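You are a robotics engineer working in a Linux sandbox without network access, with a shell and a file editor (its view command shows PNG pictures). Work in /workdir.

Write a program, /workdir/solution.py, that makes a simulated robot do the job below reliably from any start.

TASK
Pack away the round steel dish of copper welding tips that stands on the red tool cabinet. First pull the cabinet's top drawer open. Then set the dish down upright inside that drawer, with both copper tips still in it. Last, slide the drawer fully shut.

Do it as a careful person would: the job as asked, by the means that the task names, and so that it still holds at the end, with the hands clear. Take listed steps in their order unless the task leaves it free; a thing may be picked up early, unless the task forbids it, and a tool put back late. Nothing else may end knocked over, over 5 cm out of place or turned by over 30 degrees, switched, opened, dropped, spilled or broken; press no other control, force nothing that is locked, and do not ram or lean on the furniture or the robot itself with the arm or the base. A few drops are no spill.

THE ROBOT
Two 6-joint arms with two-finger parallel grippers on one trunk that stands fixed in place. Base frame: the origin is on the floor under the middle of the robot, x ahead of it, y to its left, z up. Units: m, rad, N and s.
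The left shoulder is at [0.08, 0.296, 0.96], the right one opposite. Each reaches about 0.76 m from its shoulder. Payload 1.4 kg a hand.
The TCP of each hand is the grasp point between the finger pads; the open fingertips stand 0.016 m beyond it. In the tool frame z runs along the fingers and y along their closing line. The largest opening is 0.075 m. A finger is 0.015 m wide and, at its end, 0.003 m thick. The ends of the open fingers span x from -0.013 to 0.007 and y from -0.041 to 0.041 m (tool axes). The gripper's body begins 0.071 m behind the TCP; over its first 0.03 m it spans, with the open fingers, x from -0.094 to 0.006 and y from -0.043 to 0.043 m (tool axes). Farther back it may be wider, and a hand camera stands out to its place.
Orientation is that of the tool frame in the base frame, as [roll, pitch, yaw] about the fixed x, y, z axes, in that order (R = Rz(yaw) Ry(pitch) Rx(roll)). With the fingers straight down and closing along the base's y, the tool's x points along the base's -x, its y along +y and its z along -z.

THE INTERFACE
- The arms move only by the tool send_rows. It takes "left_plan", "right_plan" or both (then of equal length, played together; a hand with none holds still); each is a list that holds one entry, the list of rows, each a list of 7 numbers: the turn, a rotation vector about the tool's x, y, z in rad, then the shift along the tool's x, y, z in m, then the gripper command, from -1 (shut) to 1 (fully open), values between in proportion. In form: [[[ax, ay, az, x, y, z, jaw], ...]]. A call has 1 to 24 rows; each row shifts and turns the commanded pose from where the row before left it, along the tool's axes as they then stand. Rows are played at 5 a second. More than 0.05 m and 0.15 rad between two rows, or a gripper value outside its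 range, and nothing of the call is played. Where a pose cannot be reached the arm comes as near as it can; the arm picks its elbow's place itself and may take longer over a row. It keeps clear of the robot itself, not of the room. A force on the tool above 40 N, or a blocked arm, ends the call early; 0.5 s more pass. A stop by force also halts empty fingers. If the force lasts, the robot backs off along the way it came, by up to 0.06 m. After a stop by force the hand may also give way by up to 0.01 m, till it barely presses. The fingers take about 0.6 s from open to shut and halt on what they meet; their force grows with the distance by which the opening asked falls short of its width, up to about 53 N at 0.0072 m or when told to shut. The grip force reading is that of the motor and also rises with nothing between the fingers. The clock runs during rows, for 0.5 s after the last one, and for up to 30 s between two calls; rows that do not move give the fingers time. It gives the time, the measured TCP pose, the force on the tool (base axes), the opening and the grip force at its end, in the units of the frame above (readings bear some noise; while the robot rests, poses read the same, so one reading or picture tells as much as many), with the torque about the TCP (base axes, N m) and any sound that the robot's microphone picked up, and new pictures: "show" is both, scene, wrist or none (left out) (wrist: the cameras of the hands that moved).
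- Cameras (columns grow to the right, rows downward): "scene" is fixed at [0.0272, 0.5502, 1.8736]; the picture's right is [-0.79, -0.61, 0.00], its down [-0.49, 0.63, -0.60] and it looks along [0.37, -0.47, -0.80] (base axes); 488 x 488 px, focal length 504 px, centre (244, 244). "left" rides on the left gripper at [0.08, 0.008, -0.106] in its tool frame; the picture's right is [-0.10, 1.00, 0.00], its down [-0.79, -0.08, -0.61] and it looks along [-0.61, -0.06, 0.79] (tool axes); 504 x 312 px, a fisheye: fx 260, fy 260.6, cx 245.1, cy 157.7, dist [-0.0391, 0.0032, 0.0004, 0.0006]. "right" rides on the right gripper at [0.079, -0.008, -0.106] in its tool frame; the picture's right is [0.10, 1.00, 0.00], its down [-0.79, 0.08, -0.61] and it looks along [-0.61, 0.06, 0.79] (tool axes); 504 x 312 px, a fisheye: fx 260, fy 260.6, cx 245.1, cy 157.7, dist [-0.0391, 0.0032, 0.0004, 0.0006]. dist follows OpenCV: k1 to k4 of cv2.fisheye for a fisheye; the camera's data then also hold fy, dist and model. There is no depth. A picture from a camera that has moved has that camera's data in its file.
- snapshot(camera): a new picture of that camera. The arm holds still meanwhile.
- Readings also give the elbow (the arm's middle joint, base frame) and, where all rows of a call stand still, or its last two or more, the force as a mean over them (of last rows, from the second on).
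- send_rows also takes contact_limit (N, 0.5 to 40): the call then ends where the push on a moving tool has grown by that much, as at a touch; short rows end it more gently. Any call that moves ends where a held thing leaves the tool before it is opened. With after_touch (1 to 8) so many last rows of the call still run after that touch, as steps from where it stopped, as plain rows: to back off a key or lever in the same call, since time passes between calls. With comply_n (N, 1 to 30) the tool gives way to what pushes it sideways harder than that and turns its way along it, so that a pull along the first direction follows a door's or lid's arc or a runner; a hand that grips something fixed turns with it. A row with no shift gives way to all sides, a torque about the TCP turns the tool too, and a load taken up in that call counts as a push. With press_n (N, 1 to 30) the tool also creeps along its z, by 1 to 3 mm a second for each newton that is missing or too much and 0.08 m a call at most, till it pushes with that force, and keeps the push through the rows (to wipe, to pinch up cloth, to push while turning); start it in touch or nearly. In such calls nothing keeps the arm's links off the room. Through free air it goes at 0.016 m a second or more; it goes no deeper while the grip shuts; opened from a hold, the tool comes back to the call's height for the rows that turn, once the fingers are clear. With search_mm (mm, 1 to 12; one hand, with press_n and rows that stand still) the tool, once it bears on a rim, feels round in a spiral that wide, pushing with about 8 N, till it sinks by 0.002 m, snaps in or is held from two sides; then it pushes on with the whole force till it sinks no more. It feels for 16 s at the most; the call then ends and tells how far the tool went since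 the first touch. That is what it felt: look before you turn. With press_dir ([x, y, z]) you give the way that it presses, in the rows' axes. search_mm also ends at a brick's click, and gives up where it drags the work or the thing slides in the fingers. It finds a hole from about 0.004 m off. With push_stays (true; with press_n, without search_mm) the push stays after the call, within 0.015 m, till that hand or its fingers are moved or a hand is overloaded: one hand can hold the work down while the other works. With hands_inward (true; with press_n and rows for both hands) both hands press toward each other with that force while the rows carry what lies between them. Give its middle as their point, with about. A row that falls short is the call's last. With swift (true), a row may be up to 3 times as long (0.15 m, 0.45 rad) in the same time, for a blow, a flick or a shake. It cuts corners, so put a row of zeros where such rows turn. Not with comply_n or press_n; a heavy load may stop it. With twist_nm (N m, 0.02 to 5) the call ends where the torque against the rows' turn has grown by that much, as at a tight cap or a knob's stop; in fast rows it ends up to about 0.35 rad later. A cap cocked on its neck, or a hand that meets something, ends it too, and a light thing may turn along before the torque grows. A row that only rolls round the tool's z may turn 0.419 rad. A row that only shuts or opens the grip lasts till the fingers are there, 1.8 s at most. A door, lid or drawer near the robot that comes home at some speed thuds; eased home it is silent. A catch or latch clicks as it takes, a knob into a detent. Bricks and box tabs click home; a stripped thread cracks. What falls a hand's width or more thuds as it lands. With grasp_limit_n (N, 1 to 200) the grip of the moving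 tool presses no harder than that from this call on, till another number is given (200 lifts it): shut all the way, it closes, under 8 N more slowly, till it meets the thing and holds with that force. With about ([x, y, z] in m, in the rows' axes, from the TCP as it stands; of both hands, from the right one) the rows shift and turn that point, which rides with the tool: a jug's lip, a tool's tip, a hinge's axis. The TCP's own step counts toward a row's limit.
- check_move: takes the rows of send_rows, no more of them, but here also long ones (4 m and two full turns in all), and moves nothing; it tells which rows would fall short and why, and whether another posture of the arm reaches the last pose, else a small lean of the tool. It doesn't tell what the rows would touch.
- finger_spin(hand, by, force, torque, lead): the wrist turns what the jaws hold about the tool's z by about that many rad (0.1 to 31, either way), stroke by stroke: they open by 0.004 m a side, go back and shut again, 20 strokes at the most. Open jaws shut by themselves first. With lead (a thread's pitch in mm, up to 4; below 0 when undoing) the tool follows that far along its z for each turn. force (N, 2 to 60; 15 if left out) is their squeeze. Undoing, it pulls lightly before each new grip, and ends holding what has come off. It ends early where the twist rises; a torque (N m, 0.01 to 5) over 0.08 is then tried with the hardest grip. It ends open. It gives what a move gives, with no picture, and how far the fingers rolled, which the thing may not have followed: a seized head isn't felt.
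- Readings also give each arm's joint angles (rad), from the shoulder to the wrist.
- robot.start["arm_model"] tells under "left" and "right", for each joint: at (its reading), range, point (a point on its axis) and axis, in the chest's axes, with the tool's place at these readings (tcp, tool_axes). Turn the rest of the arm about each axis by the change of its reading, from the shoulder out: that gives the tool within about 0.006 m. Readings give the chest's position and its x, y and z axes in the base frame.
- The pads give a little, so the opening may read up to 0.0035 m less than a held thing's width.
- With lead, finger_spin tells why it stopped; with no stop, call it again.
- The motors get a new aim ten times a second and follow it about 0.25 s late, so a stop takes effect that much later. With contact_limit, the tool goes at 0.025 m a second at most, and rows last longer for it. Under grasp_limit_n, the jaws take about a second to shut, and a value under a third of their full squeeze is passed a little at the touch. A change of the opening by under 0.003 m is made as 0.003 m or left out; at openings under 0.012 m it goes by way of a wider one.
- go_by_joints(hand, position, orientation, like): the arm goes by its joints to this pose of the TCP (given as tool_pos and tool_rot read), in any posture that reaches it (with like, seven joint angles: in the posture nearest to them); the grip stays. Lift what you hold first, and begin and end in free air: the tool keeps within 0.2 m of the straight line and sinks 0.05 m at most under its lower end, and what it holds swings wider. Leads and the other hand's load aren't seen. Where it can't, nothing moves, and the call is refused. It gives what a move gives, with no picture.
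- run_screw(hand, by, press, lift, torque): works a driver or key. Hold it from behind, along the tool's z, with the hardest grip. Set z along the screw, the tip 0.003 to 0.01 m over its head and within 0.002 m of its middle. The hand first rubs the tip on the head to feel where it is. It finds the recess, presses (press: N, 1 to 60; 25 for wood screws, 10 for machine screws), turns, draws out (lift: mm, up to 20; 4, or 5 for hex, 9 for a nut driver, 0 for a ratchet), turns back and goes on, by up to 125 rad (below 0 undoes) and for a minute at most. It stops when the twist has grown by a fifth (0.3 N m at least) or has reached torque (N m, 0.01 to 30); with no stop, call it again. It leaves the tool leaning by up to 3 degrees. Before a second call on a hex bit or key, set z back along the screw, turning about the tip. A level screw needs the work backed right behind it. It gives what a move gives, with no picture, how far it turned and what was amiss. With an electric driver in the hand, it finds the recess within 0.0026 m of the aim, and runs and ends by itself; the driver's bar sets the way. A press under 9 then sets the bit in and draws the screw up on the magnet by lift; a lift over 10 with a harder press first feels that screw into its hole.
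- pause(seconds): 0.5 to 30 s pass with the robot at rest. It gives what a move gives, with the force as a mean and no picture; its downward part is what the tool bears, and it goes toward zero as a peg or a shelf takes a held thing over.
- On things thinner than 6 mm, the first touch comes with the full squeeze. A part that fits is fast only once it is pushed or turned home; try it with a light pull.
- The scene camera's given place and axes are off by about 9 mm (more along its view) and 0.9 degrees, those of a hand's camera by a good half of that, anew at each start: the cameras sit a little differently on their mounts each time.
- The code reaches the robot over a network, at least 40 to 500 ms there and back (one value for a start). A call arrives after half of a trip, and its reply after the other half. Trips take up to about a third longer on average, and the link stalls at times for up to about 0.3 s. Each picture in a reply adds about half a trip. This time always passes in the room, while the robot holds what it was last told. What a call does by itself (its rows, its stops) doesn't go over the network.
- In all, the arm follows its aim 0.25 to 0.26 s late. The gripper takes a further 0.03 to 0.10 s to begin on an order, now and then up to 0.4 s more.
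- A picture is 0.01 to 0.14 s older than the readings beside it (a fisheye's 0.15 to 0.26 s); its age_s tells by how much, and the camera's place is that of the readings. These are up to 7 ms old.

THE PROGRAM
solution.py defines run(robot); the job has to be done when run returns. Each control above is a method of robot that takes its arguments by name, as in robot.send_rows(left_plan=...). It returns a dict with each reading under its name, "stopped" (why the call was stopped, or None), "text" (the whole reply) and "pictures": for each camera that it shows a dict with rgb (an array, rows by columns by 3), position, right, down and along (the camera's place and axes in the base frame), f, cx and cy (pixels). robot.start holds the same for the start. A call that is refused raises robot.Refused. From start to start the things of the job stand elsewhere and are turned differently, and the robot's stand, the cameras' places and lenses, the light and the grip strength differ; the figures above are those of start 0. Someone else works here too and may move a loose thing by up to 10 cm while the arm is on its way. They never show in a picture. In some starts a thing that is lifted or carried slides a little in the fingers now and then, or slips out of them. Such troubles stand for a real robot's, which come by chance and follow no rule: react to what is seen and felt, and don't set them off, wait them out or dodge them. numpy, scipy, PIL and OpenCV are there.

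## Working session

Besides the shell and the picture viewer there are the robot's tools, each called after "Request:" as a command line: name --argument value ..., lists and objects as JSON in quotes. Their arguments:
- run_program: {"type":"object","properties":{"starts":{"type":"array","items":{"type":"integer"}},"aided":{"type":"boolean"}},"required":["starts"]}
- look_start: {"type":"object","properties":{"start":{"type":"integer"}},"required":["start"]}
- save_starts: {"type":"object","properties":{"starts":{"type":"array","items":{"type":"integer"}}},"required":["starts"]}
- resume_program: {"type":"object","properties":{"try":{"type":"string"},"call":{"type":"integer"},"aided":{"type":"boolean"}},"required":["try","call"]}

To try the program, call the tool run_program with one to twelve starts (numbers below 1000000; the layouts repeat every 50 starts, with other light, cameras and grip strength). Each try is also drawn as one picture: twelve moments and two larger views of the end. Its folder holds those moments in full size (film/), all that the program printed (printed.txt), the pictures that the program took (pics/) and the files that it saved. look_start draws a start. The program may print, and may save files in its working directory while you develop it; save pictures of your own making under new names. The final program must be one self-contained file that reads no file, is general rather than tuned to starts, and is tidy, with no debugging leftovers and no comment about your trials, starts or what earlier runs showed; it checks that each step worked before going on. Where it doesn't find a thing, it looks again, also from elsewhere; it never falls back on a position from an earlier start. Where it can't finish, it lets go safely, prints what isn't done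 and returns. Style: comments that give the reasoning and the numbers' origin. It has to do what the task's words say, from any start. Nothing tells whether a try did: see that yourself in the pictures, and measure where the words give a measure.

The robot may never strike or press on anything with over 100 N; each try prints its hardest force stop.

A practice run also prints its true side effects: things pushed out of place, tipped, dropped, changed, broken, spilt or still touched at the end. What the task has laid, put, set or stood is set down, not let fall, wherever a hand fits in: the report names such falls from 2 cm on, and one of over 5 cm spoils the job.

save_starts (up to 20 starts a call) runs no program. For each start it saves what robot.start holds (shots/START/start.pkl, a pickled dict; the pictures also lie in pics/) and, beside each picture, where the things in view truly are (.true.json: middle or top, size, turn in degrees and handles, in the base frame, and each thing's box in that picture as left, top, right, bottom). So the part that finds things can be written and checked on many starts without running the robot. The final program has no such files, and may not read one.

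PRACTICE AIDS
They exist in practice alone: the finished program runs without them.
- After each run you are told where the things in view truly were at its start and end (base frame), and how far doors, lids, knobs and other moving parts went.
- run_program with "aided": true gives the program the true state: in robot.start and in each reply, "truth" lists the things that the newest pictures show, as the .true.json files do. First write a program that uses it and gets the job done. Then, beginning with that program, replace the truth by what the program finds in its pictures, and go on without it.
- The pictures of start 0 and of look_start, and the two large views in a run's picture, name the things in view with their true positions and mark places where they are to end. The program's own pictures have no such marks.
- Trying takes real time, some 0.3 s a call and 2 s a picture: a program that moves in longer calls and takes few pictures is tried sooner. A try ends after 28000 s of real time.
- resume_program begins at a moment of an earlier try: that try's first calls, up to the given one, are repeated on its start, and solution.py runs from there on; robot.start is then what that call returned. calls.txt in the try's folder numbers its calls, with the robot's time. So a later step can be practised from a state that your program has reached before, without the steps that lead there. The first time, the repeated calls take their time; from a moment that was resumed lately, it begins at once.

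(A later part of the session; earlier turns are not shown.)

```bash
cd /workdir && wc -l src/*.py && cat src/p4_job.py
```

```text
   24 src/e1.py
   18 src/e2.py
   13 src/e3.py
  132 src/p1_base.py
  398 src/p2_vision.py
  321 src/p3_arm.py
  516 src/p4_job.py
   74 src/p9_debug.py
   77 src/x_core.py
 1573 total
# ---------------------------------------------------------------------------------------------
# The job
# ---------------------------------------------------------------------------------------------

LEAST_TRAVEL = 0.185        # of the drawer: its panel, the dish and 1 cm before and behind that
TRAVEL_RANGE = 0.21, 0.27   # the same with 2 to 5 cm
TRAVEL_DOUBT = 0.025        # in where the drawer meets the robot's beam
PULL_GRIP_DEPTH = 0.004     # of the TCP; leaves the fingertips 13 mm short of the drawer's front
PINCH_OPENING = 0.028       # round the dish's wall: wider, and the lower fingertip meets the lip
CARRY_Z = MAT_Z + BLOCK_HEIGHT + 0.003      # of the dish's foot: just over the lip and the block
EASY_REACH = 0.60           # from the shoulder: up to there a hand can take the dish with hardly any lean
LEAST_SUPPORT = 0.29        # the dish's edges score 0.33 to 0.7, other things' up to 0.28

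# Where to look for the dish: with the scene camera (None), then with a hand at the mat and the drawer.
VIEWPOINTS = [None, [0.17, 0, MAT_Z], [0.17, 0.15, MAT_Z], [0.17, -0.15, MAT_Z], [-0.08, 0, DRAWER_FLOOR]]
# Shoulder, elbow, wrist pitch and yaw for a hand about 0.3 m from its shoulder, 0.1 and 0.17 m over the mat.
FOLDED, LOOKING_OUT = (-0.3, 1.65, 0.8, 0), (-0.2, 1.15, 1.42, 0)

# `approach` and `grip` are the tool's poses on the dish before and after the fingers shut; in the
# first they lie flatter than the wall by `lean`. `drag` is None, or the shift that is to bring the
# dish nearer instead of carrying it.
Pinch = collections.namedtuple("Pinch", "arm approach lean grip drag")


def holds_pull(arm):
    return 0.018 < arm.opening < 0.033      # it is 0.023 high, more if taken askew


def empty(arm):
    return arm.opening < 0.0012


def holds_dish(arm):
    return not empty(arm) and arm.opening < 0.014       # 0.002 on its bare wall, 0.007 over its rolled rim


class Job:
    def __init__(self, robot):
        self.robot = robot
        self.arms = [Arm(robot, side) for side in ("left", "right")]
        self.scene_pose = View(robot.start["pictures"]["scene"]).pose
        self.room = None
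        self.puller = None      # the arm that holds the drawer's pull
        self.dish = None        # its pose where it was last seen standing
        self.tips_seen = 0      # in the dish, in that same picture
        self.grip = None        # the pose, in the dish's frame, of the hand that holds it
        self.taken_at = None    # that hand's pose when it took the dish
        self.set_down = False   # whether that hand has stood it in the drawer
        self.drags_left = 3     # after so many the dish is taken from wherever it stands
        self.shut_reading = 0   # what seen_opening makes of the shut drawer
        self.viewpoints = itertools.cycle(VIEWPOINTS)

    # --- looking ---

    def scene(self):
        view = View(self.robot.snapshot(camera="scene")["pictures"]["scene"])
        view.pose = self.scene_pose
        return view

    def views_of_room(self):
        """The scene camera's view, then those of the hands, raised and panned towards the middle:
        outward stands furniture that is not yet known."""
        yield View(self.robot.start["pictures"]["scene"])
        for pan, arm in itertools.product((0, 0.35, 0.7), self.arms):
            swings = arm.joints(arm.tool)[0], -pan * np.sign(arm.foot[1])
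            arm.swing([[swing, *LOOKING_OUT, 0] for swing in swings])
            yield self.scene()
            yield arm.snapshot()

    def survey(self):
        for view in self.views_of_room():
            cabinet = find_cabinet(view)
            if cabinet is not None:
                break
        else:
            raise Trouble("the red tool cabinet is nowhere to be seen")
        if view.fisheye is None:
            # The camera's own error shifts the beam in the picture, and the nearer cabinet by 0.8 of that.
            cabinet = shifted(cabinet, -0.8 * beam_offset(view, cabinet) * U)
            self.scene_pose = view.pose
        else:
            self.scene_pose = inverse(cabinet) @ self.scene_pose
            view = self.scene()
        for arm in self.arms:
            arm.work_at(cabinet)
        self.room = Room(cabinet, self.arms)
        self.shut_reading = seen_opening(view)
        self.spot_things(view)

    def spot_things(self, view, looseness=0.2):
        """Search the mat and the open drawer for the block and the standing dish. `looseness`
        scales how far the view's own tilt and height may be off."""
        block = find_block(view)
        if block is not None:
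            self.room.loose["block"] = block
        floors = [standing_poses((CLEAR_OF_LIP - 0.012, BACK - 0.05), (-0.29, 0.29), MAT_Z), propped_poses()]
        if self.room.opened > 0.1:
            floors.append(standing_poses((PANEL_BACK + 0.06 - self.room.opened, FRONT), (-0.24, 0.24), DRAWER_FLOOR))
        doubt = [0.02 * looseness, 0.02 * looseness, 0.001, 0.004, 0.004, 0.003 * looseness]
        dish, support = max((fit_dish(view, seek_dish(view, poses), doubt) for poses in floors), key=lambda fit: fit[1])
        if dish[2, 3] > PANEL_TOP and dish[0, 3] < CLEAR_OF_LIP:
            dish, support = fit_swung_dish(view, dish, dish[:3, 3] + FOOT_RADIUS * U)
        else:
            dish = pose(position=dish[:3, 3])
            if view.fisheye is not None:        # one corner of the cabinet leaves a hand's height in doubt
                ranged, ranged_support = range_dish(view, dish)
                if ranged_support > max(support, LEAST_SUPPORT) + 0.04:
                    view.pose, support = shifted(view.pose, (dish - ranged)[:3, 3]), ranged_support
        self.tips_seen = 0
        if support > LEAST_SUPPORT:
            self.dish = dish
            self.room.loose["dish"] = DISH_BOX + dish[:3, 3]
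        else:
            self.dish = None        # it may be anywhere, so the hands keep over the whole mat
            self.room.loose["dish"] = box((FRONT, BACK), (-HALF_WIDTH, HALF_WIDTH), (MAT_Z, MAT_Z + RIM_Z))

    def look(self, arm):
        view = arm.snapshot()
        self.spot_things(view, 1 if arm.locate(view, self.room.opened) else 3)
        if self.dish is not None:
            arm.believe(view)
            self.tips_seen = count_tips(view, self.dish)

    def look_at(self, point, side):
        """Point a hand at the point from 0.16 m, which puts it in the clear part of its camera's
        picture. It looks down aslant from about that side: from straight above, steel glares."""
        zenith, azimuth, roll = (np.radians(angles)[:, None] for angles in combinations(
            range(20, 66, 15), range(0, 360, 15), range(0, 360, 30)))
        axes = turn(azimuth * UP) @ turn((np.pi - zenith) * V) @ turn(roll * UP)
        tools = backed_off(pose(axes, point), 0.16)
        costs = []
        for arm in self.arms:
            to_camera = unit((tools @ arm.mount)[:, :3, 3] - point)
            costs.append(self.room.strain(arm, tools) + 5 * (arm is self.puller)
                         + 60 * (to_camera[:, 2] - 0.72) ** 2 - 3 * to_camera @ side)
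        if np.isfinite(np.min(costs)):
            arm, best = np.unravel_index(np.argmin(costs), np.shape(costs))
            self.move(self.arms[arm], tools[best])
            self.look(self.arms[arm])

    def find_dish(self):
        """Take the viewpoints in turn, so that one that misleads is not asked twice running."""
        for point in itertools.islice(self.viewpoints, 6):
            if point is None:
                self.park()
                self.spot_things(self.scene())
            else:
                self.look_at(point, -U)
            if self.dish is not None:
                return
        raise Trouble("the dish is nowhere to be seen standing upright")

    # --- getting about ---

    def move(self, arm, target):
        if arm is self.puller:
            self.leave_pull()
        arm.jaw = 1
        self.room.travel(arm, target)

    def park(self):
        """Fold the free arms up over their shoulders, out of the drawer's way and the scene camera's."""
        watched = level_grid(np.linspace(-0.2, 0.25, 5), np.linspace(-0.2, 0.2, 5), MAT_Z).reshape(-1, 3)
        eye = self.scene_pose[:3, 3]
        for arm in self.arms:
            if arm is self.puller:
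                continue
            now = arm.joints(arm.tool)
            postures = np.array([[swing, *FOLDED, np.clip(now[5], -1.7, 1.7)] for swing in np.linspace(-1.5, 1.5, 31)])
            centres, radii = arm.balls(postures, FULL_OPENING)
            off_sight = np.linalg.norm(np.cross(centres[:, :, None] - eye, unit(watched - eye)), axis=-1)
            hidden = (off_sight < radii[:, None]).any(1).mean(1)
            tools = arm.skeleton(postures)[0]
            cost = np.minimum(self.room.strain(arm, tools), 100) + 10 * hidden + 0.3 * np.abs(postures[:, 0] - now[0])
            self.move(arm, tools[cost.argmin()])

    # --- the drawer ---

    def plan_pull(self, goal):
        """The arm and the level grip on the pull with which the whole stroke goes most easily."""
        v, yaw, dip, roll = combinations(np.linspace(-0.24, 0.24, 17), np.radians(np.arange(-30, 31, 10)),
                                         np.radians([0, 8]), [-1, 1])
        fingers = np.c_[np.cos(dip) * np.cos(yaw), np.cos(dip) * np.sin(yaw), -np.sin(dip)]
        grips = pose(axes_from(fingers, roll[:, None] * UP), PULL_GRIP_DEPTH * U + v[:, None] * V + PULL_Z * UP)
        costs = []
        for arm in self.arms:
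            cost = 3 * yaw ** 2 + 2 * dip + 4 * v ** 2
            for opened, back in itertools.product(np.linspace(self.room.opened, goal, 3), (0, 0.05)):
                tools = backed_off(shifted(grips, -opened * U), back)
                cost = cost + self.room.strain(arm, tools, opened=opened, without="pull")
            costs.append(cost)
        if not np.isfinite(np.min(costs)):
            raise Trouble("neither hand reaches the drawer's pull over its stroke")
        arm, best = np.unravel_index(np.argmin(costs), np.shape(costs))
        return self.arms[arm], shifted(grips[best], -self.room.opened * U)

    def take_pull(self, goal):
        arm, grip = self.plan_pull(goal)
        self.move(arm, backed_off(grip, 0.075 if self.room.opened < 0.1 else 0.05))
        for _ in range(3):
            if arm.locate(arm.snapshot(), self.room.opened):
                arm.settle(backed_off(grip, 0.04), 0.006)
                arm.locate(arm.snapshot(), self.room.opened)
                arm.settle(grip, 0.004, step=0.005)
                arm.set_opening(0)
                if holds_pull(arm):
                    self.puller = arm
                    return
                arm.set_opening(FULL_OPENING)
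            arm.line(backed_off(grip, 0.05))
        raise Trouble("the fingers do not get hold of the drawer's pull")

    def leave_pull(self):
        arm, self.puller = self.puller, None
        arm.set_opening(FULL_OPENING)
        arm.settle(backed_off(arm.tool, 0.05), 0.008)

    def slide_drawer(self, goal, step, **options):
        arm = self.puller
        shut_at = arm.tool[0, 3] + self.room.opened
        arm.line(shifted(arm.tool, (self.room.opened - goal) * U), step, **options)
        self.room.opened = shut_at - arm.tool[0, 3]

    def share_error(self, arm):
        """Two thirds of what a hand first finds itself off by is the scene camera's error in
        placing the cabinet, which would mislead the other hand alike."""
        shift = arm.error[3:] * [1, 1, 0] * 2 / 3
        arm.error[3:] -= shift
        self.room.cabinet = self.room.cabinet @ pose(position=-shift)
        for each in self.arms:
            each.work_at(self.room.cabinet)

    def travel_goal(self):
        free = self.room.free_travel()
        if free < LEAST_TRAVEL - TRAVEL_DOUBT:
            raise Trouble(f"the robot's own beam lets the drawer out by {free:.2f} m only, too little for the dish")
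        return np.clip(free - TRAVEL_DOUBT, *TRAVEL_RANGE)

    def open_drawer(self):
        self.survey()
        self.park()
        for attempt in range(3):
            self.take_pull(self.travel_goal())
            if attempt == 0:
                self.share_error(self.puller)
            goal = self.travel_goal()
            self.slide_drawer(min(goal, self.room.free_travel() - TRAVEL_DOUBT) - 0.02, 0.01)
            self.slide_drawer(goal, 0.003, contact_limit=15)
            if not holds_pull(self.puller):
                self.room.opened = seen_opening(self.scene()) - self.shut_reading
                self.leave_pull()
            if self.room.opened > LEAST_TRAVEL:
                return
            if self.puller:
                self.leave_pull()
        raise Trouble("the drawer does not come out far enough")

    def shut_drawer(self):
        for _ in range(3):
            self.park()
            if self.puller is None:
                self.take_pull(0)
            if self.room.opened > 0.02:
                self.slide_drawer(0.015, 0.01)
            self.slide_drawer(-0.015, 0.0015, contact_limit=15)
            clicked = "click" in self.puller.reply["text"]
            self.leave_pull()
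            self.park()
            self.room.opened = seen_opening(self.scene()) - self.shut_reading
            if self.room.opened < (0.008 if clicked else 0.003):
                return
        raise Trouble("the drawer does not go home")

    # --- the dish ---

    def plan_set_down(self, arm, grip, lifted):
        """The cost and the dish pose of the easiest place in the drawer, coming from that tool pose."""
        v, yaw = combinations(np.linspace(-0.16, 0.16, 9), np.radians(np.arange(0, 360, 10)))
        middle = (PANEL_BACK - self.room.opened + FRONT) / 2
        dishes = pose(turn(yaw[:, None] * UP), middle * U + v[:, None] * V + DRAWER_FLOOR * UP)
        tools = dishes @ grip
        above = shifted(tools, (CARRY_Z - DRAWER_FLOOR) * UP)
        on_the_way = arm.joints(straight_path(lifted, above, 6))
        cost = (2 * self.room.strain(arm, tools, opening=0.02, without="dish")
                + self.room.strain(arm, backed_off(tools, 0.04), opening=0.02, without="dish")
                + self.room.strain(arm, above, opening=0, without="dish")
                + 10 * ((1 - ramp(slack(on_the_way[1:]), -0.02, 0.012)) ** 2).sum(0)
                + 0.3 * ((on_the_way[-1] - on_the_way[0])[:, 4:] ** 2).sum(1) + 3 * v ** 2)
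        return cost.min(), dishes[cost.argmin()]

    def plan_drag(self, arm):
        """A short shift along the mat, clear of the lip and the block, that brings the dish nearer
        to the arm; None if there is no room for one."""
        start = self.dish[:3, 3]
        us, vs = np.arange(CLEAR_OF_LIP + 0.012, 0.3, 0.01), np.arange(-0.24, 0.245, 0.005)
        ends = level_grid(us, vs, start[2]).reshape(-1, 3)
        length = np.linalg.norm(ends - start, axis=1)
        remaining = np.maximum(np.linalg.norm(ends - arm.shoulder, axis=1), EASY_REACH)
        gain = np.linalg.norm(start - arm.shoulder) - remaining - 3 * length ** 2
        if "block" in self.room.loose:
            gaps = box_distance(np.linspace(start, ends, 10), self.room.loose["block"][None])
            gain[gaps.min(0) < np.minimum(RIM_RADIUS + 0.025, gaps[0])] = 0
        else:
            gain[length > 0.05] = 0
        return ends[gain.argmax()] - start if gain.max() > 0.02 else None

    def plan_pick(self, arms, ease):
        """The pinch that serves best, or None if the dish is out of reach.

        Slant and lean both add reach. Slant weakens the hold. Lean tilts the dish once the fingers
        are shut, and from 15 degrees on the tips slide about: then it is better dragged nearer first."""
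        azimuth, slant, roll, lean = combinations(np.radians(np.arange(0, 360, 7.5)), np.radians(np.arange(-36, 37, 6)),
                                                  [-1, 1], np.radians(np.arange(0, 46, 3)))
        grips = wall_grips(azimuth, slant, roll, 0 * lean)
        drag_cost = np.where(lean > np.radians(29), 2.4 + 2 * lean ** 2, np.inf)       # with less it wedges poorly
        plans = []
        for arm, dragging in itertools.product(arms, (False, True)):
            drag = self.plan_drag(arm) if dragging and self.drags_left else None
            if dragging and drag is None:
                continue
            # A drag holds best with the bowl's lower corner on the outer pad, which takes 6 mm more depth.
            approaches = backed_off(wall_grips(azimuth, slant, roll, lean), -0.006 * dragging)
            tools = self.dish @ approaches
            looking_down = unit((backed_off(approaches, 0.035) @ arm.mount)[:, :3, 3] - RIM_Z * UP)[:, 2]
            cost = (self.room.strain(arm, tools, ease, opening=PINCH_OPENING, without="dish")
                    + 6 * slant ** 2 + (drag_cost if dragging else 5 * lean + 40 * lean ** 2)
                    + 3 * (1 - ramp(looking_down, 0.15, 0.35)) + (arm is self.puller)
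                    + 0.1 * np.abs(arm.joints(tools) - arm.joints(arm.tool))[:, 4:].sum(1))
            possible = np.isfinite(cost)
            cost[possible] += self.room.strain(arm, hovering(tools[possible]), ease, without="dish") / 2
            if dragging:
                ends = shifted(tools[possible], drag + 0.01 * UP)
                cost[possible] += self.room.strain(arm, ends, ease, opening=0.02, without="dish") / 2
            for side in (-1, 1):
                for best in np.argsort(np.where(roll == side, cost, np.inf))[:3 if dragging else 12]:
                    lifted = shifted(tools[best], (CARRY_Z - MAT_Z) * UP)
                    plans.append((cost[best] + self.plan_set_down(arm, grips[best], lifted)[0],
                                  Pinch(arm, approaches[best], lean[best], grips[best], drag)))
        total, pinch = min(plans, key=lambda plan: plan[0])
        return pinch if np.isfinite(total) else None

    def dish_stays(self, arm, allowed):
        expected = self.dish
        self.look(arm)
        return self.dish is not None and distance(self.dish, expected) < allowed

    def close_in(self, pinch, ease):
        """Bring the open fingers astride the dish's wall, looking anew at each stage. Gives the
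        pinch as it has turned out, or None if the dish has been moved meanwhile or is missed."""
        arm = pinch.arm
        self.move(arm, hovering(self.dish @ pinch.approach))
        # Only after this look is the hand's true reach known.
        pinch = self.plan_pick([arm], ease) if self.dish_stays(arm, 0.05) else None
        if pinch is None:
            return None
        self.move(arm, hovering(self.dish @ pinch.approach))
        for gap, tolerance in ((0.035, 0.005), (0, 0.003)):
            if not self.dish_stays(arm, 0.02):
                return None
            arm.set_opening(PINCH_OPENING)
            if not arm.settle(backed_off(self.dish @ pinch.approach, gap), tolerance, step=0.008):
                return None
        return pinch

    def drag_dish(self, pinch):
        """Halt the fingers as soon as both bear on the wall. The dish then wedges between them by
        its own weight and comes along level, just over the mat."""
        arm = pinch.arm
        # The wall, 31 mm high, lies askew between the fingers. The dish gives way at 2 N, so the touch
        # may go unfelt: the opening asked for is only just under that width.
        arm.set_opening(0.029 * pinch.lean, grasp_limit_n=2)
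        arm.set_opening(arm.opening + 0.0005, grasp_limit_n=200)    # too small a change to be made: they stay put
        # Lifted, the dish droops by about 5 degrees in the soft pads: the hand leans by that meanwhile.
        start, height = arm.tool, arm.tool[2, 3]
        lean = np.radians(5) * unit(np.cross(UP, (start - self.dish)[:3, 3]))
        leaning = pose(turn(lean) @ start[:3, :3], start[:3, 3])
        arm.line(leaning, 0.005)
        arm.lift(height + 0.01)
        arm.settle(shifted(leaning, pinch.drag + 0.01 * UP), 0.008, step=0.008)
        arm.line(pose(turn(-lean) @ arm.tool[:3, :3], [*arm.tool[:2, 3], height - 0.005]), 0.005)
        self.touch_down(arm, height)
        self.drags_left -= 1

    def take_dish(self, pinch):
        arm, self.grip = pinch.arm, pinch.grip
        arm.set_opening(0, grasp_limit_n=7.9)       # under 8 N the fingers close too slowly to jolt the tips
        arm.set_opening(0, grasp_limit_n=46)
        if arm.squeeze < 30:                        # halted early, they only tighten by way of a lesser force
            arm.set_opening(0, grasp_limit_n=38)
            arm.set_opening(0, grasp_limit_n=46)
        self.taken_at = arm.tool
        return holds_dish(arm)

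    def watch_grip(self, arm):
        """Measure anew how the hand sits on the dish and where the hand is. False if no dish
        is felt and seen in it."""
        if not holds_dish(arm):
            return False
        view = arm.snapshot()
        dish, support = fit_swung_dish(view, arm.tool @ inverse(self.grip), arm.tool[:3, 3])
        if support < LEAST_SUPPORT:
            return False
        self.grip = inverse(dish) @ arm.tool
        view.hide(transform(dish, ring(RIM_RADIUS, RIM_Z, 24)[0]), 4)
        arm.locate(view, self.room.opened)
        return True

    def hold_dish_at(self, arm, place):
        """Bring the dish there, once more if it slides askew in the fingers. False if that fails."""
        for _ in range(3):
            arm.line(place @ self.grip)
            arrived = holds_dish(arm) and arm.settle(place @ self.grip, 0.008)
            if not self.watch_grip(arm):
                return False
            if arrived and tilt(arm.tool @ inverse(self.grip)) < np.radians(5):
                break
        return arrived

    def carry_dish(self, arm):
        """Lift the dish, carry it low and level, and stand it in the drawer. False if that fails."""
        arm.lift(CARRY_Z + self.grip[2, 3])
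        if not self.watch_grip(arm) or self.grip[2, 3] > RIM_Z + 0.01:      # only 6 mm of finger on the wall
            return False
        cost, place = self.plan_set_down(arm, self.grip, arm.tool)
        stops = (shifted(place, height * UP) for height in (CARRY_Z - DRAWER_FLOOR, 0.08, 0.02))
        if not (np.isfinite(cost) and all(self.hold_dish_at(arm, stop) for stop in stops)):
            return False
        self.touch_down(arm, (place @ self.grip)[2, 3])
        return True

    def put_dish_back(self, arm):
        if holds_dish(arm):
            arm.lift(CARRY_Z + self.grip[2, 3])
            arm.settle(shifted(self.taken_at, 0.02 * UP), 0.008)
            if distance(arm.tool, self.taken_at) > 0.06:
                raise Trouble("the hand keeps hold of the dish, as it gets to no place to stand it on")
            self.touch_down(arm, self.taken_at[2, 3])

    @staticmethod
    def touch_down(arm, height):
        """Sink in small steps till the hand is just under that height or the dish holds it up."""
        aim = arm.tool[2, 3]
        while arm.tool[2, 3] > height - 0.003 and arm.tool[2, 3] - aim < 0.025 and arm.force[2] < 10 and not empty(arm):
            step = max((arm.tool[2, 3] - height) / 2, 0.004)
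            arm.line(shifted(arm.tool, -step * UP), 0.005)
            aim -= step

    @staticmethod
    def leave_dish(arm):
        arm.set_opening(PINCH_OPENING)
        arm.settle(hovering(arm.tool), 0.012)
        arm.set_opening(FULL_OPENING, grasp_limit_n=200)

    def stow_dish(self):
        for attempt in range(8):
            if self.dish is None or attempt == 0:
                self.find_dish()
            if self.dish[2, 3] < PANEL_TOP:
                self.check_tips()
                return
            ease = 0.012 + 0.005 * attempt      # a miss may have been for want of reach
            pinch = self.plan_pick(self.arms, ease)
            if pinch is None:
                self.dish = None                # something else may have been taken for it
                continue
            arm, pinch = pinch.arm, self.close_in(pinch, ease)
            if pinch and pinch.drag is not None:
                self.drag_dish(pinch)
            elif pinch and self.take_dish(pinch):
                self.set_down = self.carry_dish(arm)
                if not self.set_down:
                    self.put_dish_back(arm)
            if arm.jaw < 1:
                self.leave_dish(arm)
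                self.look(arm)
        raise Trouble("the dish stands out of reach or keeps getting away")

    def check_tips(self):
        """Glare or the near wall can hide a tip, so look from other sides before giving it up."""
        place = self.dish[:3, 3]
        for side in (U, -V, V):
            if self.tips_seen < 2:
                self.look_at(place, side)
        if self.tips_seen < 2:
            raise Trouble("fewer than two copper tips show in the dish")

    def let_go(self):
        """Leave everything standing safely, with the hands clear."""
        for arm in self.arms:
            if arm is self.puller:
                self.leave_pull()
            elif arm.jaw < 1:
                self.put_dish_back(arm)
                self.leave_dish(arm)


def run(robot):
    job = Job(robot)
    steps = [("pull the top drawer open", job.open_drawer),
             ("set the dish down in it with both tips", job.stow_dish),
             ("slide the drawer shut", job.shut_drawer)]
    for number, (_, step) in enumerate(steps):
        try:
            step()
        except (Trouble, robot.Refused) as trouble:
            print(f"Not done: {'; '.join(name for name, _ in steps[number:])} ({trouble}).")
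            try:
                job.let_go()
            except (Trouble, robot.Refused) as further:
                print(f"The hands are not clear: {further}.")
            return
    if job.set_down:
        print("Done: the dish stands in the shut top drawer with both tips in it.")
    else:
        print("Not done: set the dish down. It slipped from the fingers and fell into the drawer, "
              "where it stands upright with both tips in it; the drawer is shut.")
```

```bash
cd /workdir && cat src/p3_arm.py; cat src/p9_debug.py; cat lg.sh pk.sh
```

```text
# ---------------------------------------------------------------------------------------------
# Moving an arm
# ---------------------------------------------------------------------------------------------

# Link sizes and joint ranges, from robot.start["arm_model"]. The six joints are counted as: swing,
# shoulder, elbow (0 = stretched), wrist pitch, wrist yaw (0 = straight) and roll.
SHOULDER_OFFSET, UPPER_ARM, FOREARM, WRIST_LINK = 0.020, 0.264, 0.2522, 0.074
FOREARM_CRANK = 0.2402
WRIST_IN_TOOL = np.array([-0.044, 0, -0.1665])
JOINT_LOW = np.array([-2.58, -1.535, 0, -1.535, -1.535, -2.059])
JOINT_HIGH = np.array([2.58, 2.059, 2.814, 1.535, 1.535, 2.059])


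def slack(joints):
    """About how far (m) the tool could be off this posture before a joint meets its limit."""
    elbow = joints[..., 2]
    to_stretched = np.sign(elbow) * (UPPER_ARM + FOREARM) * (1 - np.cos(elbow / 2))
    to_limit = np.minimum(joints - JOINT_LOW, JOINT_HIGH - joints).min(-1)
    return np.minimum(to_stretched, 0.1 * to_limit)


def straight_path(start, end, count):
    """Poses in `count` equal steps from the start to the end, or to each of a stack of ends."""
    share = np.linspace(0, 1, count + 1)
    twist = np.multiply.outer(share, turn_of(start[:3, :3].T @ end[..., :3, :3]))
    return pose(start[:3, :3] @ turn(twist), start[:3, 3] + np.multiply.outer(share, (end - start)[..., :3, 3]))


def gripper_balls(opening):
    """Balls (x, y, z, radius in tool axes) that cover fingers, gripper body, motor and camera."""
    balls = [[-0.044, 0, -0.130, 0.036], [0.040, 0, -0.125, 0.010], [0.086, 0, -0.113, 0.020]]
    for side in (-1, 1):
        balls += [[x, side * (opening / 2 + y), z, radius] for x, y, z, radius in (
            (-0.003, 0.001, 0.010, 0.006), (-0.008, 0.002, -0.012, 0.009), (-0.010, 0.008, -0.045, 0.017),
            (-0.042, 0.004, -0.046, 0.012))]
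        balls += [[x, side * 0.030, -0.086, 0.022] for x in (-0.014, -0.074)]
    return np.array(balls)


class Arm:
    """One arm with its camera. Poses are true ones in the cabinet's frame, as far as known."""

    def __init__(self, robot, side):
        self.robot, self.side = robot, side
        self.cabinet = pose()           # the base frame stands in till the cabinet is found
        joint_points = np.array(robot.start["arm_model"][side]["point"]) + robot.start["chest position"]
        self.foot = np.r_[joint_points[0, :2], joint_points[1, 2]]
        self.jaw = 1.0
        self.error = np.zeros(6)        # turn and shift from the read pose to the true one
        self.take(robot.start)
        view = View(robot.start["pictures"][side])
        self.given_mount = inverse(self.read) @ view.pose
        self.finger_edges = []
        self.learn_mount(view)

    def take(self, reply):
        self.reply = reply
        rotation = Rotation.from_euler("xyz", reply[f"{self.side}_tool_rot"]).as_matrix()
        self.read = inverse(self.cabinet) @ pose(rotation, reply[f"{self.side}_tool_pos"])
        self.force = np.array(reply[f"{self.side}_contact_force"]) @ self.cabinet[:3, :3]
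        self.opening = reply[f"{self.side}_width"]
        self.squeeze = reply[f"{self.side}_gripper_force"]

    def work_at(self, cabinet):
        self.cabinet = cabinet
        self.take(self.reply)

    @property
    def tool(self):
        return nudged(self.read, self.error, self.read[:3, 3])

    def joints(self, tool):
        """Closed-form inverse kinematics, elbow up. Out of reach shows as a negative elbow."""
        read = self.cabinet @ pose(turn(-self.error[:3]) @ tool[..., :3, :3], tool[..., :3, 3] - self.error[3:])
        x, z = read[..., :3, 0], read[..., :3, 2]
        wrist = read[..., :3, 3] + read[..., :3, :3] @ WRIST_IN_TOOL - self.foot
        out = unit(wrist * [1, 1, 0])
        link = (np.arctan2((z * out).sum(-1), z[..., 2]) + 0.6) % (2 * np.pi) - 0.6    # from straight up
        far = (wrist * out).sum(-1) - SHOULDER_OFFSET - WRIST_LINK * np.sin(link)
        high = wrist[..., 2] - WRIST_LINK * np.cos(link)
        cosine = (far ** 2 + high ** 2 - UPPER_ARM ** 2 - FOREARM ** 2) / (2 * UPPER_ARM * FOREARM)
        elbow = np.arccos(np.clip(cosine, -1, 1)) - np.arccosh(np.maximum(cosine, 1))
        shoulder = np.arctan2(far, high) - np.arctan2(FOREARM * np.sin(elbow), UPPER_ARM + FOREARM * np.cos(elbow))
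        unrolled_x = np.cos(link)[..., None] * out - np.sin(link)[..., None] * UP
        return np.stack([np.arctan2(out[..., 1], out[..., 0]), shoulder, elbow,
                         link - shoulder - elbow - FOREARM_CRANK,
                         np.arcsin(np.clip((z * np.cross(UP, out)).sum(-1), -1, 1)),
                         np.arctan2((x * np.cross(z, unrolled_x)).sum(-1), (x * unrolled_x).sum(-1))], -1)

    def skeleton(self, joints):
        """For a stack of postures: the tool poses, and centres and radii of balls on the links."""
        swing, shoulder, elbow, pitch, yaw, roll = joints.T[..., None]
        out = (np.cos(swing) * U + np.sin(swing) * V) @ self.cabinet[:3, :3]

        def leaning(angle):
            return np.sin(angle) * out + np.cos(angle) * UP

        link = shoulder + elbow + pitch + FOREARM_CRANK
        start = self.shoulder + SHOULDER_OFFSET * out
        bend = start + UPPER_ARM * leaning(shoulder)
        end = bend + FOREARM * leaning(shoulder + elbow)
        wrist = end + WRIST_LINK * leaning(link)
        unrolled_x = leaning(link + np.pi / 2)
        z = np.cos(yaw) * leaning(link) + np.sin(yaw) * np.cross(UP, out)
        x = np.cos(roll) * unrolled_x + np.sin(roll) * np.cross(z, unrolled_x)
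        rotation = np.stack([x, np.cross(z, x), z], -1)
        tool = pose(turn(self.error[:3]) @ rotation, wrist - rotation @ WRIST_IN_TOOL + self.error[3:])
        centres = [(start + bend) / 2, bend, (2 * bend + end) / 3, (bend + 2 * end) / 3, end, wrist,
                   wrist - 0.06 * unrolled_x]
        return tool, np.stack(centres, 1), np.array([0.045, 0.06, 0.06, 0.05, 0.042, 0.04, 0.04])

    @property
    def shoulder(self):
        return transform(inverse(self.cabinet), [self.foot])[0]

    def balls(self, joints, opening):
        tool, centres, radii = self.skeleton(joints)
        gripper = gripper_balls(opening)
        return np.concatenate([centres, transform(tool, gripper[:, :3])], 1), np.r_[radii, gripper[:, 3]]

    def play(self, path, **options):
        """Make the steps between the path's poses. False if the robot cut them short."""
        steps = inverse(path[:-1]) @ path[1:]
        moves = np.c_[turn_of(steps[:, :3, :3]), steps[:, :3, 3], np.full(len(steps), self.jaw)]
        # The robot shifts along the axes that it reads, not along the true ones.
        read_axes = turn(-self.error[:3]) @ path[:-1, :3, :3]
        moves[:, 3:6] = (np.diff(path[:, :3, 3], axis=0)[:, None] @ read_axes)[:, 0]
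        for first in range(0, len(moves), 24):
            self.take(self.robot.send_rows(**{f"{self.side}_plan": [moves[first:first + 24].tolist()]}, **options))
            if self.reply["stopped"] or "out of reach" in self.reply["text"]:
                return False
        return True

    def wait(self, rows=1, **options):
        return self.play(np.array([self.tool] * (rows + 1)), **options)

    def set_opening(self, opening, **options):
        self.jaw = float(np.clip(2 * opening / FULL_OPENING - 1, -1, 1))
        return self.wait(**options)

    def line(self, target, step=0.015, **options):
        """Go straight to the target, by at most `step` a row (5 rows a second)."""
        move = inverse(self.tool) @ target
        length = max(np.linalg.norm(move[:3, 3]), 0.25 * np.linalg.norm(turn_of(move[:3, :3])))
        return self.play(straight_path(self.tool, target, int(length / step) + 1), **options)

    def settle(self, target, tolerance, step=0.015):
        """Joint friction leaves the tool up to 2 cm short: send what is missing till it is there."""
        for _ in range(6):
            if distance(self.tool, target) < tolerance or np.linalg.norm(self.force) > 22:      # beyond friction
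                break
            self.line(target, step)
            if self.reply["stopped"]:
                break
        return distance(self.tool, target) < 2 * tolerance

    def lift(self, height):
        """Rise by the shoulder joint alone, which needs no spare reach and drags nothing along."""
        for sag in (0.02, 0, 0, 0):     # the arm gives by 2 to 4 cm before a load leaves the ground
            missing = height - self.tool[2, 3]
            if missing > 0.005:
                joints = self.joints(self.tool)
                joints[1] -= (missing + sag) / np.linalg.norm(self.tool[:3, 3] - self.shoulder)
                self.line(self.skeleton(joints[None])[0][0], 0.01)

    def swing(self, postures):
        """Go through the postures joint by joint, at up to 0.035 m and 0.13 rad a row."""
        postures = [self.joints(self.tool), *postures]
        fine = self.skeleton(np.vstack([np.linspace(a, b, 300) for a, b in zip(postures, postures[1:])]))[0]
        steps = inverse(fine[:-1]) @ fine[1:]
        rows = np.r_[0, np.cumsum(np.maximum(np.linalg.norm(steps[:, :3, 3], axis=1) / 0.035,
                                             np.linalg.norm(turn_of(steps[:, :3, :3]), axis=1) / 0.12))]
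        return self.play(fine[np.searchsorted(rows, np.linspace(0, rows[-1], int(rows[-1]) + 2))])

    def learn_mount(self, view):
        """The fingers stay put in the picture while the background changes, so pictures add up."""
        self.finger_edges.append(view.edge_directions())
        self.mount = fit_camera_mount(view, np.mean(self.finger_edges, axis=0), self.given_mount)

    def snapshot(self):
        """A picture from this hand, posed in the cabinet's frame and with the gripper left out."""
        self.wait()         # the picture is up to 0.26 s old: the arm must have been still that long
        view = View(self.robot.snapshot(camera=self.side)["pictures"][self.side])
        if self.opening > FULL_OPENING - 0.001:
            self.learn_mount(view)
        view.pose = self.tool @ self.mount
        hide_gripper(view, self.tool, self.opening)
        return view

    def locate(self, view, opened):
        """Correct the hand's pose by the cabinet's edges in its picture. False if too few show."""
        if fit_to_cabinet(view, opened, self.tool[:3, 3], np.r_[[0.04] * 3, [0.012] * 3], [40, 25, 12, 6, 3]) < 30:
            view.pose = self.tool @ self.mount
            return False
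        self.believe(view)
        return True

    def believe(self, view):
        tool = view.pose @ inverse(self.mount)
        self.error = np.r_[turn_of(tool[:3, :3] @ self.read[:3, :3].T), (tool - self.read)[:3, 3]]


# ---------------------------------------------------------------------------------------------
# Planning
# ---------------------------------------------------------------------------------------------

def box_distance(points, boxes):
    """Distance from each point to the nearest box; negative inside."""
    beyond = np.maximum(boxes[:, 0] - points[..., None, :], points[..., None, :] - boxes[:, 1])
    return (np.linalg.norm(np.maximum(beyond, 0), axis=-1) + np.minimum(beyond.max(-1), 0)).min(-1)


class Room:
    """What the arms have to keep clear of."""

    def __init__(self, cabinet, arms):
        self.cabinet, self.arms = cabinet, arms
        self.opened = 0.0
        self.loose = {}         # boxes round the loose things, by name

    def boxes(self, opened, without):
        width = (-PANEL_HALF_WIDTH, PANEL_HALF_WIDTH)
        out = (FRONT - opened, FRONT)
        boxes = [box((FRONT, BACK), (-0.42, 0.42), (0, MAT_Z)),     # with room for its side handle
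                 box((FRONT, FRONT + LIP_WIDTH), (-HALF_WIDTH, HALF_WIDTH), (0, LIP_Z)),
                 box((PULL_FRONT, FRONT), width, (0, PULL_TOP - DRAWER_PITCH)),
                 box(out, width, (PANEL_BOTTOM, DRAWER_FLOOR)),
                 box((FRONT, PANEL_BACK), width, (PANEL_BOTTOM, PANEL_TOP)) - opened * U]
        for side in (-1, 1):
            boxes += [box(out, (side * DRAWER_HALF_WIDTH, side * PANEL_HALF_WIDTH), (PANEL_BOTTOM, PANEL_TOP)),
                      box((-0.02, 1), (side * 0.47, side * 2), (0, 2))]     # other furniture stands alongside
        named = {"pull": box((PULL_FRONT, FRONT), width, (PULL_BOTTOM, PULL_TOP)) - opened * U, **self.loose}
        return np.array(boxes + [outline for name, outline in named.items() if name != without])

    def gaps(self, arm, joints, opening=FULL_OPENING, opened=None, without=None):
        """For each posture and each ball of the arm, the distance to the nearest other thing."""
        centres, radii = arm.balls(joints, opening)
        gap = np.minimum(box_distance(centres, self.boxes(self.opened if opened is None else opened, without)),
                         box_distance(transform(self.cabinet, centres), np.array([BEAM, MAST])))
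        for other in self.arms:
            if other is not arm:
                others, other_radii = other.balls(other.joints(other.tool)[None], FULL_OPENING)
                apart = np.linalg.norm(centres[:, :, None] - others[0], axis=-1) - other_radii
                gap = np.minimum(gap, apart.min(-1) - 0.02)     # either pose may be off
        return gap - radii

    def strain(self, arm, tools, ease=0.025, **setting):
        """How poor each tool pose is: 0 if `ease` within reach and 4 cm clear of everything, and
        infinite if out of reach or in contact."""
        joints = arm.joints(tools)
        spare = slack(joints)
        cost = np.where(spare > 0.004, 4 * (1 - ramp(spare, 0, ease)) ** 2, np.inf)
        reached = np.isfinite(cost)
        if reached.any():
            gaps = self.gaps(arm, joints[reached], **setting)
            cost[reached] += np.where(gaps.min(1) > 0, ((1 - ramp(gaps, 0, 0.04)) ** 3).sum(1), np.inf)
        return cost

    def way(self, arm, target):
        """Postures for the shortest way to the target that keeps 4 cm from everything, or as much
        as its two ends leave: directly or by one other posture."""
        start, end = arm.joints(arm.tool), arm.joints(target)
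        random = np.random.default_rng(0)
        detours = random.normal(size=(400, 6)) * random.uniform(0, 0.6, (400, 1))
        direct = start + (end - start) * random.uniform(size=(400, 1))
        vias = np.clip(direct + detours, JOINT_LOW + 0.15, JOINT_HIGH - 0.15)
        vias[0] = (start + end) / 2
        ways = np.concatenate([np.linspace(start, vias, 16), np.linspace(vias, end, 16)])
        gaps = np.array([self.gaps(arm, postures).min(1) for postures in ways])
        length = np.linalg.norm(vias - start, axis=1) + np.linalg.norm(end - vias, axis=1)
        best = np.argmin(length * (1 + 5 * (np.maximum(1 - gaps / 0.04, 0) ** 2).mean(0))
                         - 100 * np.minimum(gaps.min(0), 0.04))
        if gaps[:, best].min() < min(0.01, gaps[0, 0], gaps[-1, 0]) - 0.003:
            raise Trouble(f"the {arm.side} arm has no free way")
        return [vias[best], end]

    def travel(self, arm, target):
        """Move an empty hand. A way that grazes a joint's limit is cut short and planned anew."""
        start = arm.joints(arm.tool)
        for _ in range(3):
            if arm.swing(self.way(arm, target)):
                return
            if arm.reply["stopped"]:
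                arm.swing([(arm.joints(arm.tool) + start) / 2])     # rather than stay leaning on it
                raise Trouble(f"the {arm.side} arm met something on its way")
        if distance(arm.tool, target) > 0.03:
            raise Trouble(f"the {arm.side} arm does not get where it is sent")

    def free_travel(self):
        """How far the drawer can come out before its front meets the robot's own beam."""
        pulls = np.arange(0, 0.375, 0.002)
        front = level_grid(FRONT - pulls, np.linspace(-PANEL_HALF_WIDTH, PANEL_HALF_WIDTH, 64), PANEL_BOTTOM)
        blocked = box_distance(transform(self.cabinet, front), BEAM[None]).min(1) < 0
        return pulls[blocked.argmax()] if blocked.any() else pulls[-1]


def axes_from(fingers, closing):
    closing = unit(closing - fingers * (fingers * closing).sum(-1, keepdims=True))
    return np.stack([np.cross(closing, fingers), closing, fingers], -1)


def wall_grips(azimuth, slant, roll, lean):
    """Tool poses, in the dish's frame, that pinch its wall at that azimuth. `slant` swings the
    fingers along the wall, `lean` lays them flatter than the wall, `roll` picks the camera's side."""
    outward = np.c_[np.cos(azimuth), np.sin(azimuth), 0 * azimuth]
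    flare, slant = (WALL_FLARE + lean)[:, None], slant[:, None]
    down = -np.sin(flare) * outward - np.cos(flare) * UP
    normal = np.cos(flare) * outward - np.sin(flare) * UP
    along = np.cross(UP, outward)
    fingers = np.cos(slant) * down + np.sin(slant) * along
    # The pads' middle lies 8 mm beside the TCP; it goes square to the wall, or shutting would twist the dish.
    # The fingertips end just over the copper tips' height; a leaning pinch rides up as it shuts.
    position = 0.068 * outward + 0.008 * roll[:, None] * along + (0.035 - 0.005 * lean[:, None]) * UP
    return pose(axes_from(fingers, roll[:, None] * normal), position)


def hovering(tool):
    """From a pose on the dish's wall to one where even wide open fingers are clear over its rim."""
    return shifted(backed_off(tool, 0.06), 0.07 * (1 + tool[..., 2, 2, None]) * UP + 0.012 * UP)




# ======== debug tail (development only) ========
import time as _tm, pickle as _pk, functools as _ft
np.set_printoptions(precision=1, suppress=True, linewidth=220)
_V=[]
def _mm(x): return np.round(np.asarray(x)*1e3).astype(int)
def _wrap(owner,name,after):
    f=getattr(owner,name) if owner else globals()[name]
    @_ft.wraps(f)
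    def g(*a,**k):
        r=f(*a,**k);after(r,*a,**k);return r
    if owner: setattr(owner,name,g)
    else: globals()[name]=g
def _play(r,a,path,**k):
    print('   . %s t%.0f'%(a.side[0],a.reply['time']),'d',_mm((path[-1]-path[0])[:3,3]),'at',_mm(a.tool[:3,3]),'F',np.round(a.force).astype(int),'w%.1f g%.0f'%(a.opening*1e3,a.reply[a.side+'_gripper_force']),'x%.1f'%a.reply['xs'],'sl',_mm(slack(a.joints(a.tool))),[l.replace(" hand out of reach, approached as far as the arm can"," SHORT")[:110] for l in a.reply['text'].split('\n') if not l.startswith(('left_','right_','left j','right j','chest','time','stops so'))] or '')
_wrap(Arm,'play',_play)
def _vi(r,v,p): v.n=len(_V);v.pic=p;v.fits=[];v.op=None;v.truth=_T[0];_V.append(v)
_T=[None]
_wrap(View,'__init__',_vi)
def _fc(r,v,op,*a): v.op=op;v.agree=r
_wrap(None,'fit_to_cabinet',_fc)
def _sn(v,a): v.side=a.side;v.mount=a.mount;v.read=a.read;v.pose0=v.pose;v.opening=a.opening;v.err=a.error
_wrap(Arm,'snapshot',_sn)
_wrap(Arm,'locate',lambda r,a,v,op,*x,**k:print('locate #%d'%v.n,a.side,r,v.agree,'rot',np.degrees(a.error[:3]),'pos',_mm(a.error[3:]),'mount',(a.mount-a.given_mount)[:3,3]*1e3))
def _fd(r,v,g,*a,**k): v.fits.append(r);print('fit_dish #%d'%v.n,_mm(r[0][:3,3]),'tilt',np.degrees(r[0][:2,2]),'support %.2f'%r[1])
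_wrap(None,'fit_dish',_fd)
def _gs(g):
    o=unit(g[:3,3]*[1,1,0]);y=g[:3,1]*np.sign(g[:3,1]@o);t=np.cross(UP,o)
    return 'r%.1f z%.1f az%.0f flare%.1f twist%.1f slant%.1f roll%d'%(g[:3,3]@o*1e3,g[2,3]*1e3,np.degrees(np.arctan2(o[1],o[0])),-np.degrees(np.arcsin(y[2])),np.degrees(np.arcsin(y@t)),np.degrees(np.arcsin(g[:3,2]@t)),np.sign(g[:3,1]@o))
_wrap(Job,'plan_pick',lambda r,*a,**k:print('plan_pick',r and (r[0].side,_gs(r[1]),'' if r.drag is None else 'DRAG%s'%_mm(r.drag[:2]))))
_wrap(Job,'watch_grip',lambda r,j,*a,**k:print('held',_gs(j.grip) if r else 'NOTHING'))
def _so(r,a,*x,**k):
    if _T[0] and k.get('grasp_limit_n') in (2,46): a.robot.snapshot(camera=a.side)
_wrap(Arm,'set_opening',_so)
def _li(r,a,h):
    if _T[0]: a.robot.snapshot(camera=a.side)
_wrap(Arm,'lift',_li)
def _td(r,a,h):
    if _T[0]: _T[0]=['x'];print('RELEASE');a.robot.snapshot(camera=a.side)
_wrap(Job,'touch_down',_td);Job.touch_down=staticmethod(Job.touch_down)
_wrap(Job,'plan_pull',lambda r,j,g:print('plan_pull',g,r[0].side,_mm(r[1][:3,3]),'z',r[1][:3,2]*100,'y',r[1][2,1].round()))
_wrap(Job,'slide_drawer',lambda r,j,*g,**k:print('slid',g,r,round(j.room.opened,4)))
_wrap(None,'seen_opening',lambda r,v:print('seen_opening #%d %.3f'%(v.n,r)))
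_wrap(None,'count_tips',lambda r,v,d:print('tips#%d:%d'%(v.n,r)))
_run=run
class _Spy:
    def __init__(s,r): s.r=r;s.start=r.start;s.Refused=r.Refused;s.C=None;s.tr(r.start)
    def __getattr__(s,n): return getattr(s.r,n)
    def snapshot(s,**k): o=s.r.snapshot(**k);s.tr(o);return o
    t=c=0
    def send_rows(s,**k):
        c=_tm.process_time()-s.c;o=s.r.send_rows(**k);n=len((k.get('left_plan') or k['right_plan'])[0])
        o['xs']=o['time']-s.t-c-.2*n-.5;s.t=o['time'];s.c=_tm.process_time();return o
    def tr(s,o):
        t=o.get('truth')
        if not t: return
        t=t['things'] if isinstance(t,dict) else t;out=[]
        for x in t:
            if x['name']=='top tool cabinet drawer':
                out.append('open %.4f'%x['now'])
                if s.C is None: a=unit(-np.array(x['axis']));s.C=pose(np.c_[a,np.cross(UP,a),UP],np.array(x['handles'][0])*[1,1,0])
        for x in t:
            if x['name'] in('steel parts dish','new contact tip'): out.append('%s %s %s'%(x['name'][-4:],_mm(transform(inverse(s.C),[x['centre']])[0]),x['tilt']))
        if out!=_T[0]: print('TRUTH',*out)
        _T[0]=out
def run(robot):
    import builtins;f=open('log.txt','w')
    def p(*a):
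        builtins.print(*a,file=f,flush=True)
        if str(a[0]).startswith(('Done','Not','Could')): builtins.print(*a)
    globals()['print']=p
    try: _run(_Spy(robot))
    finally: _pk.dump([{k:(x.astype(np.uint8) if k=='usable' else x) for k,x in v.__dict__.items() if k!='rgb'} for v in _V],open('views.pkl','wb'))
# sh lg.sh run from_t to_t : compact log
awk -v a=$2 -v b=$3 '/^   \./{t=substr($3,2)+0} t>=a&&t<=b' runs/$1*/log.txt | grep -v 'support 0.[01]\|support 0.2[0-7]' | sed 's/mount.*//; s/  */ /g; s/stopped in row [0-9]* ([a-z]* hand)://' | cut -c1-${4:-120}
python3 sm.py $1 | grep -v tilts | sed 's/held([^)]\+)//g; s/LOCFAIL#[0-9]*//g; s/tips#[0-9:]*//g; s/  */ /g; s/held thing left the tool[^ ]* the commanded p[a-z]*/LEFT/g' | cut -c1-${2:-150} | awk '/PICK/{n++; if(n%2==1 && length($0)<70) next} /==/{n=0} {print}' | grep -v '^ so[-0-9.]* *$' | sed 's/PICK //' | tr -d '\n' | sed 's/== /\n/g'; echo
```

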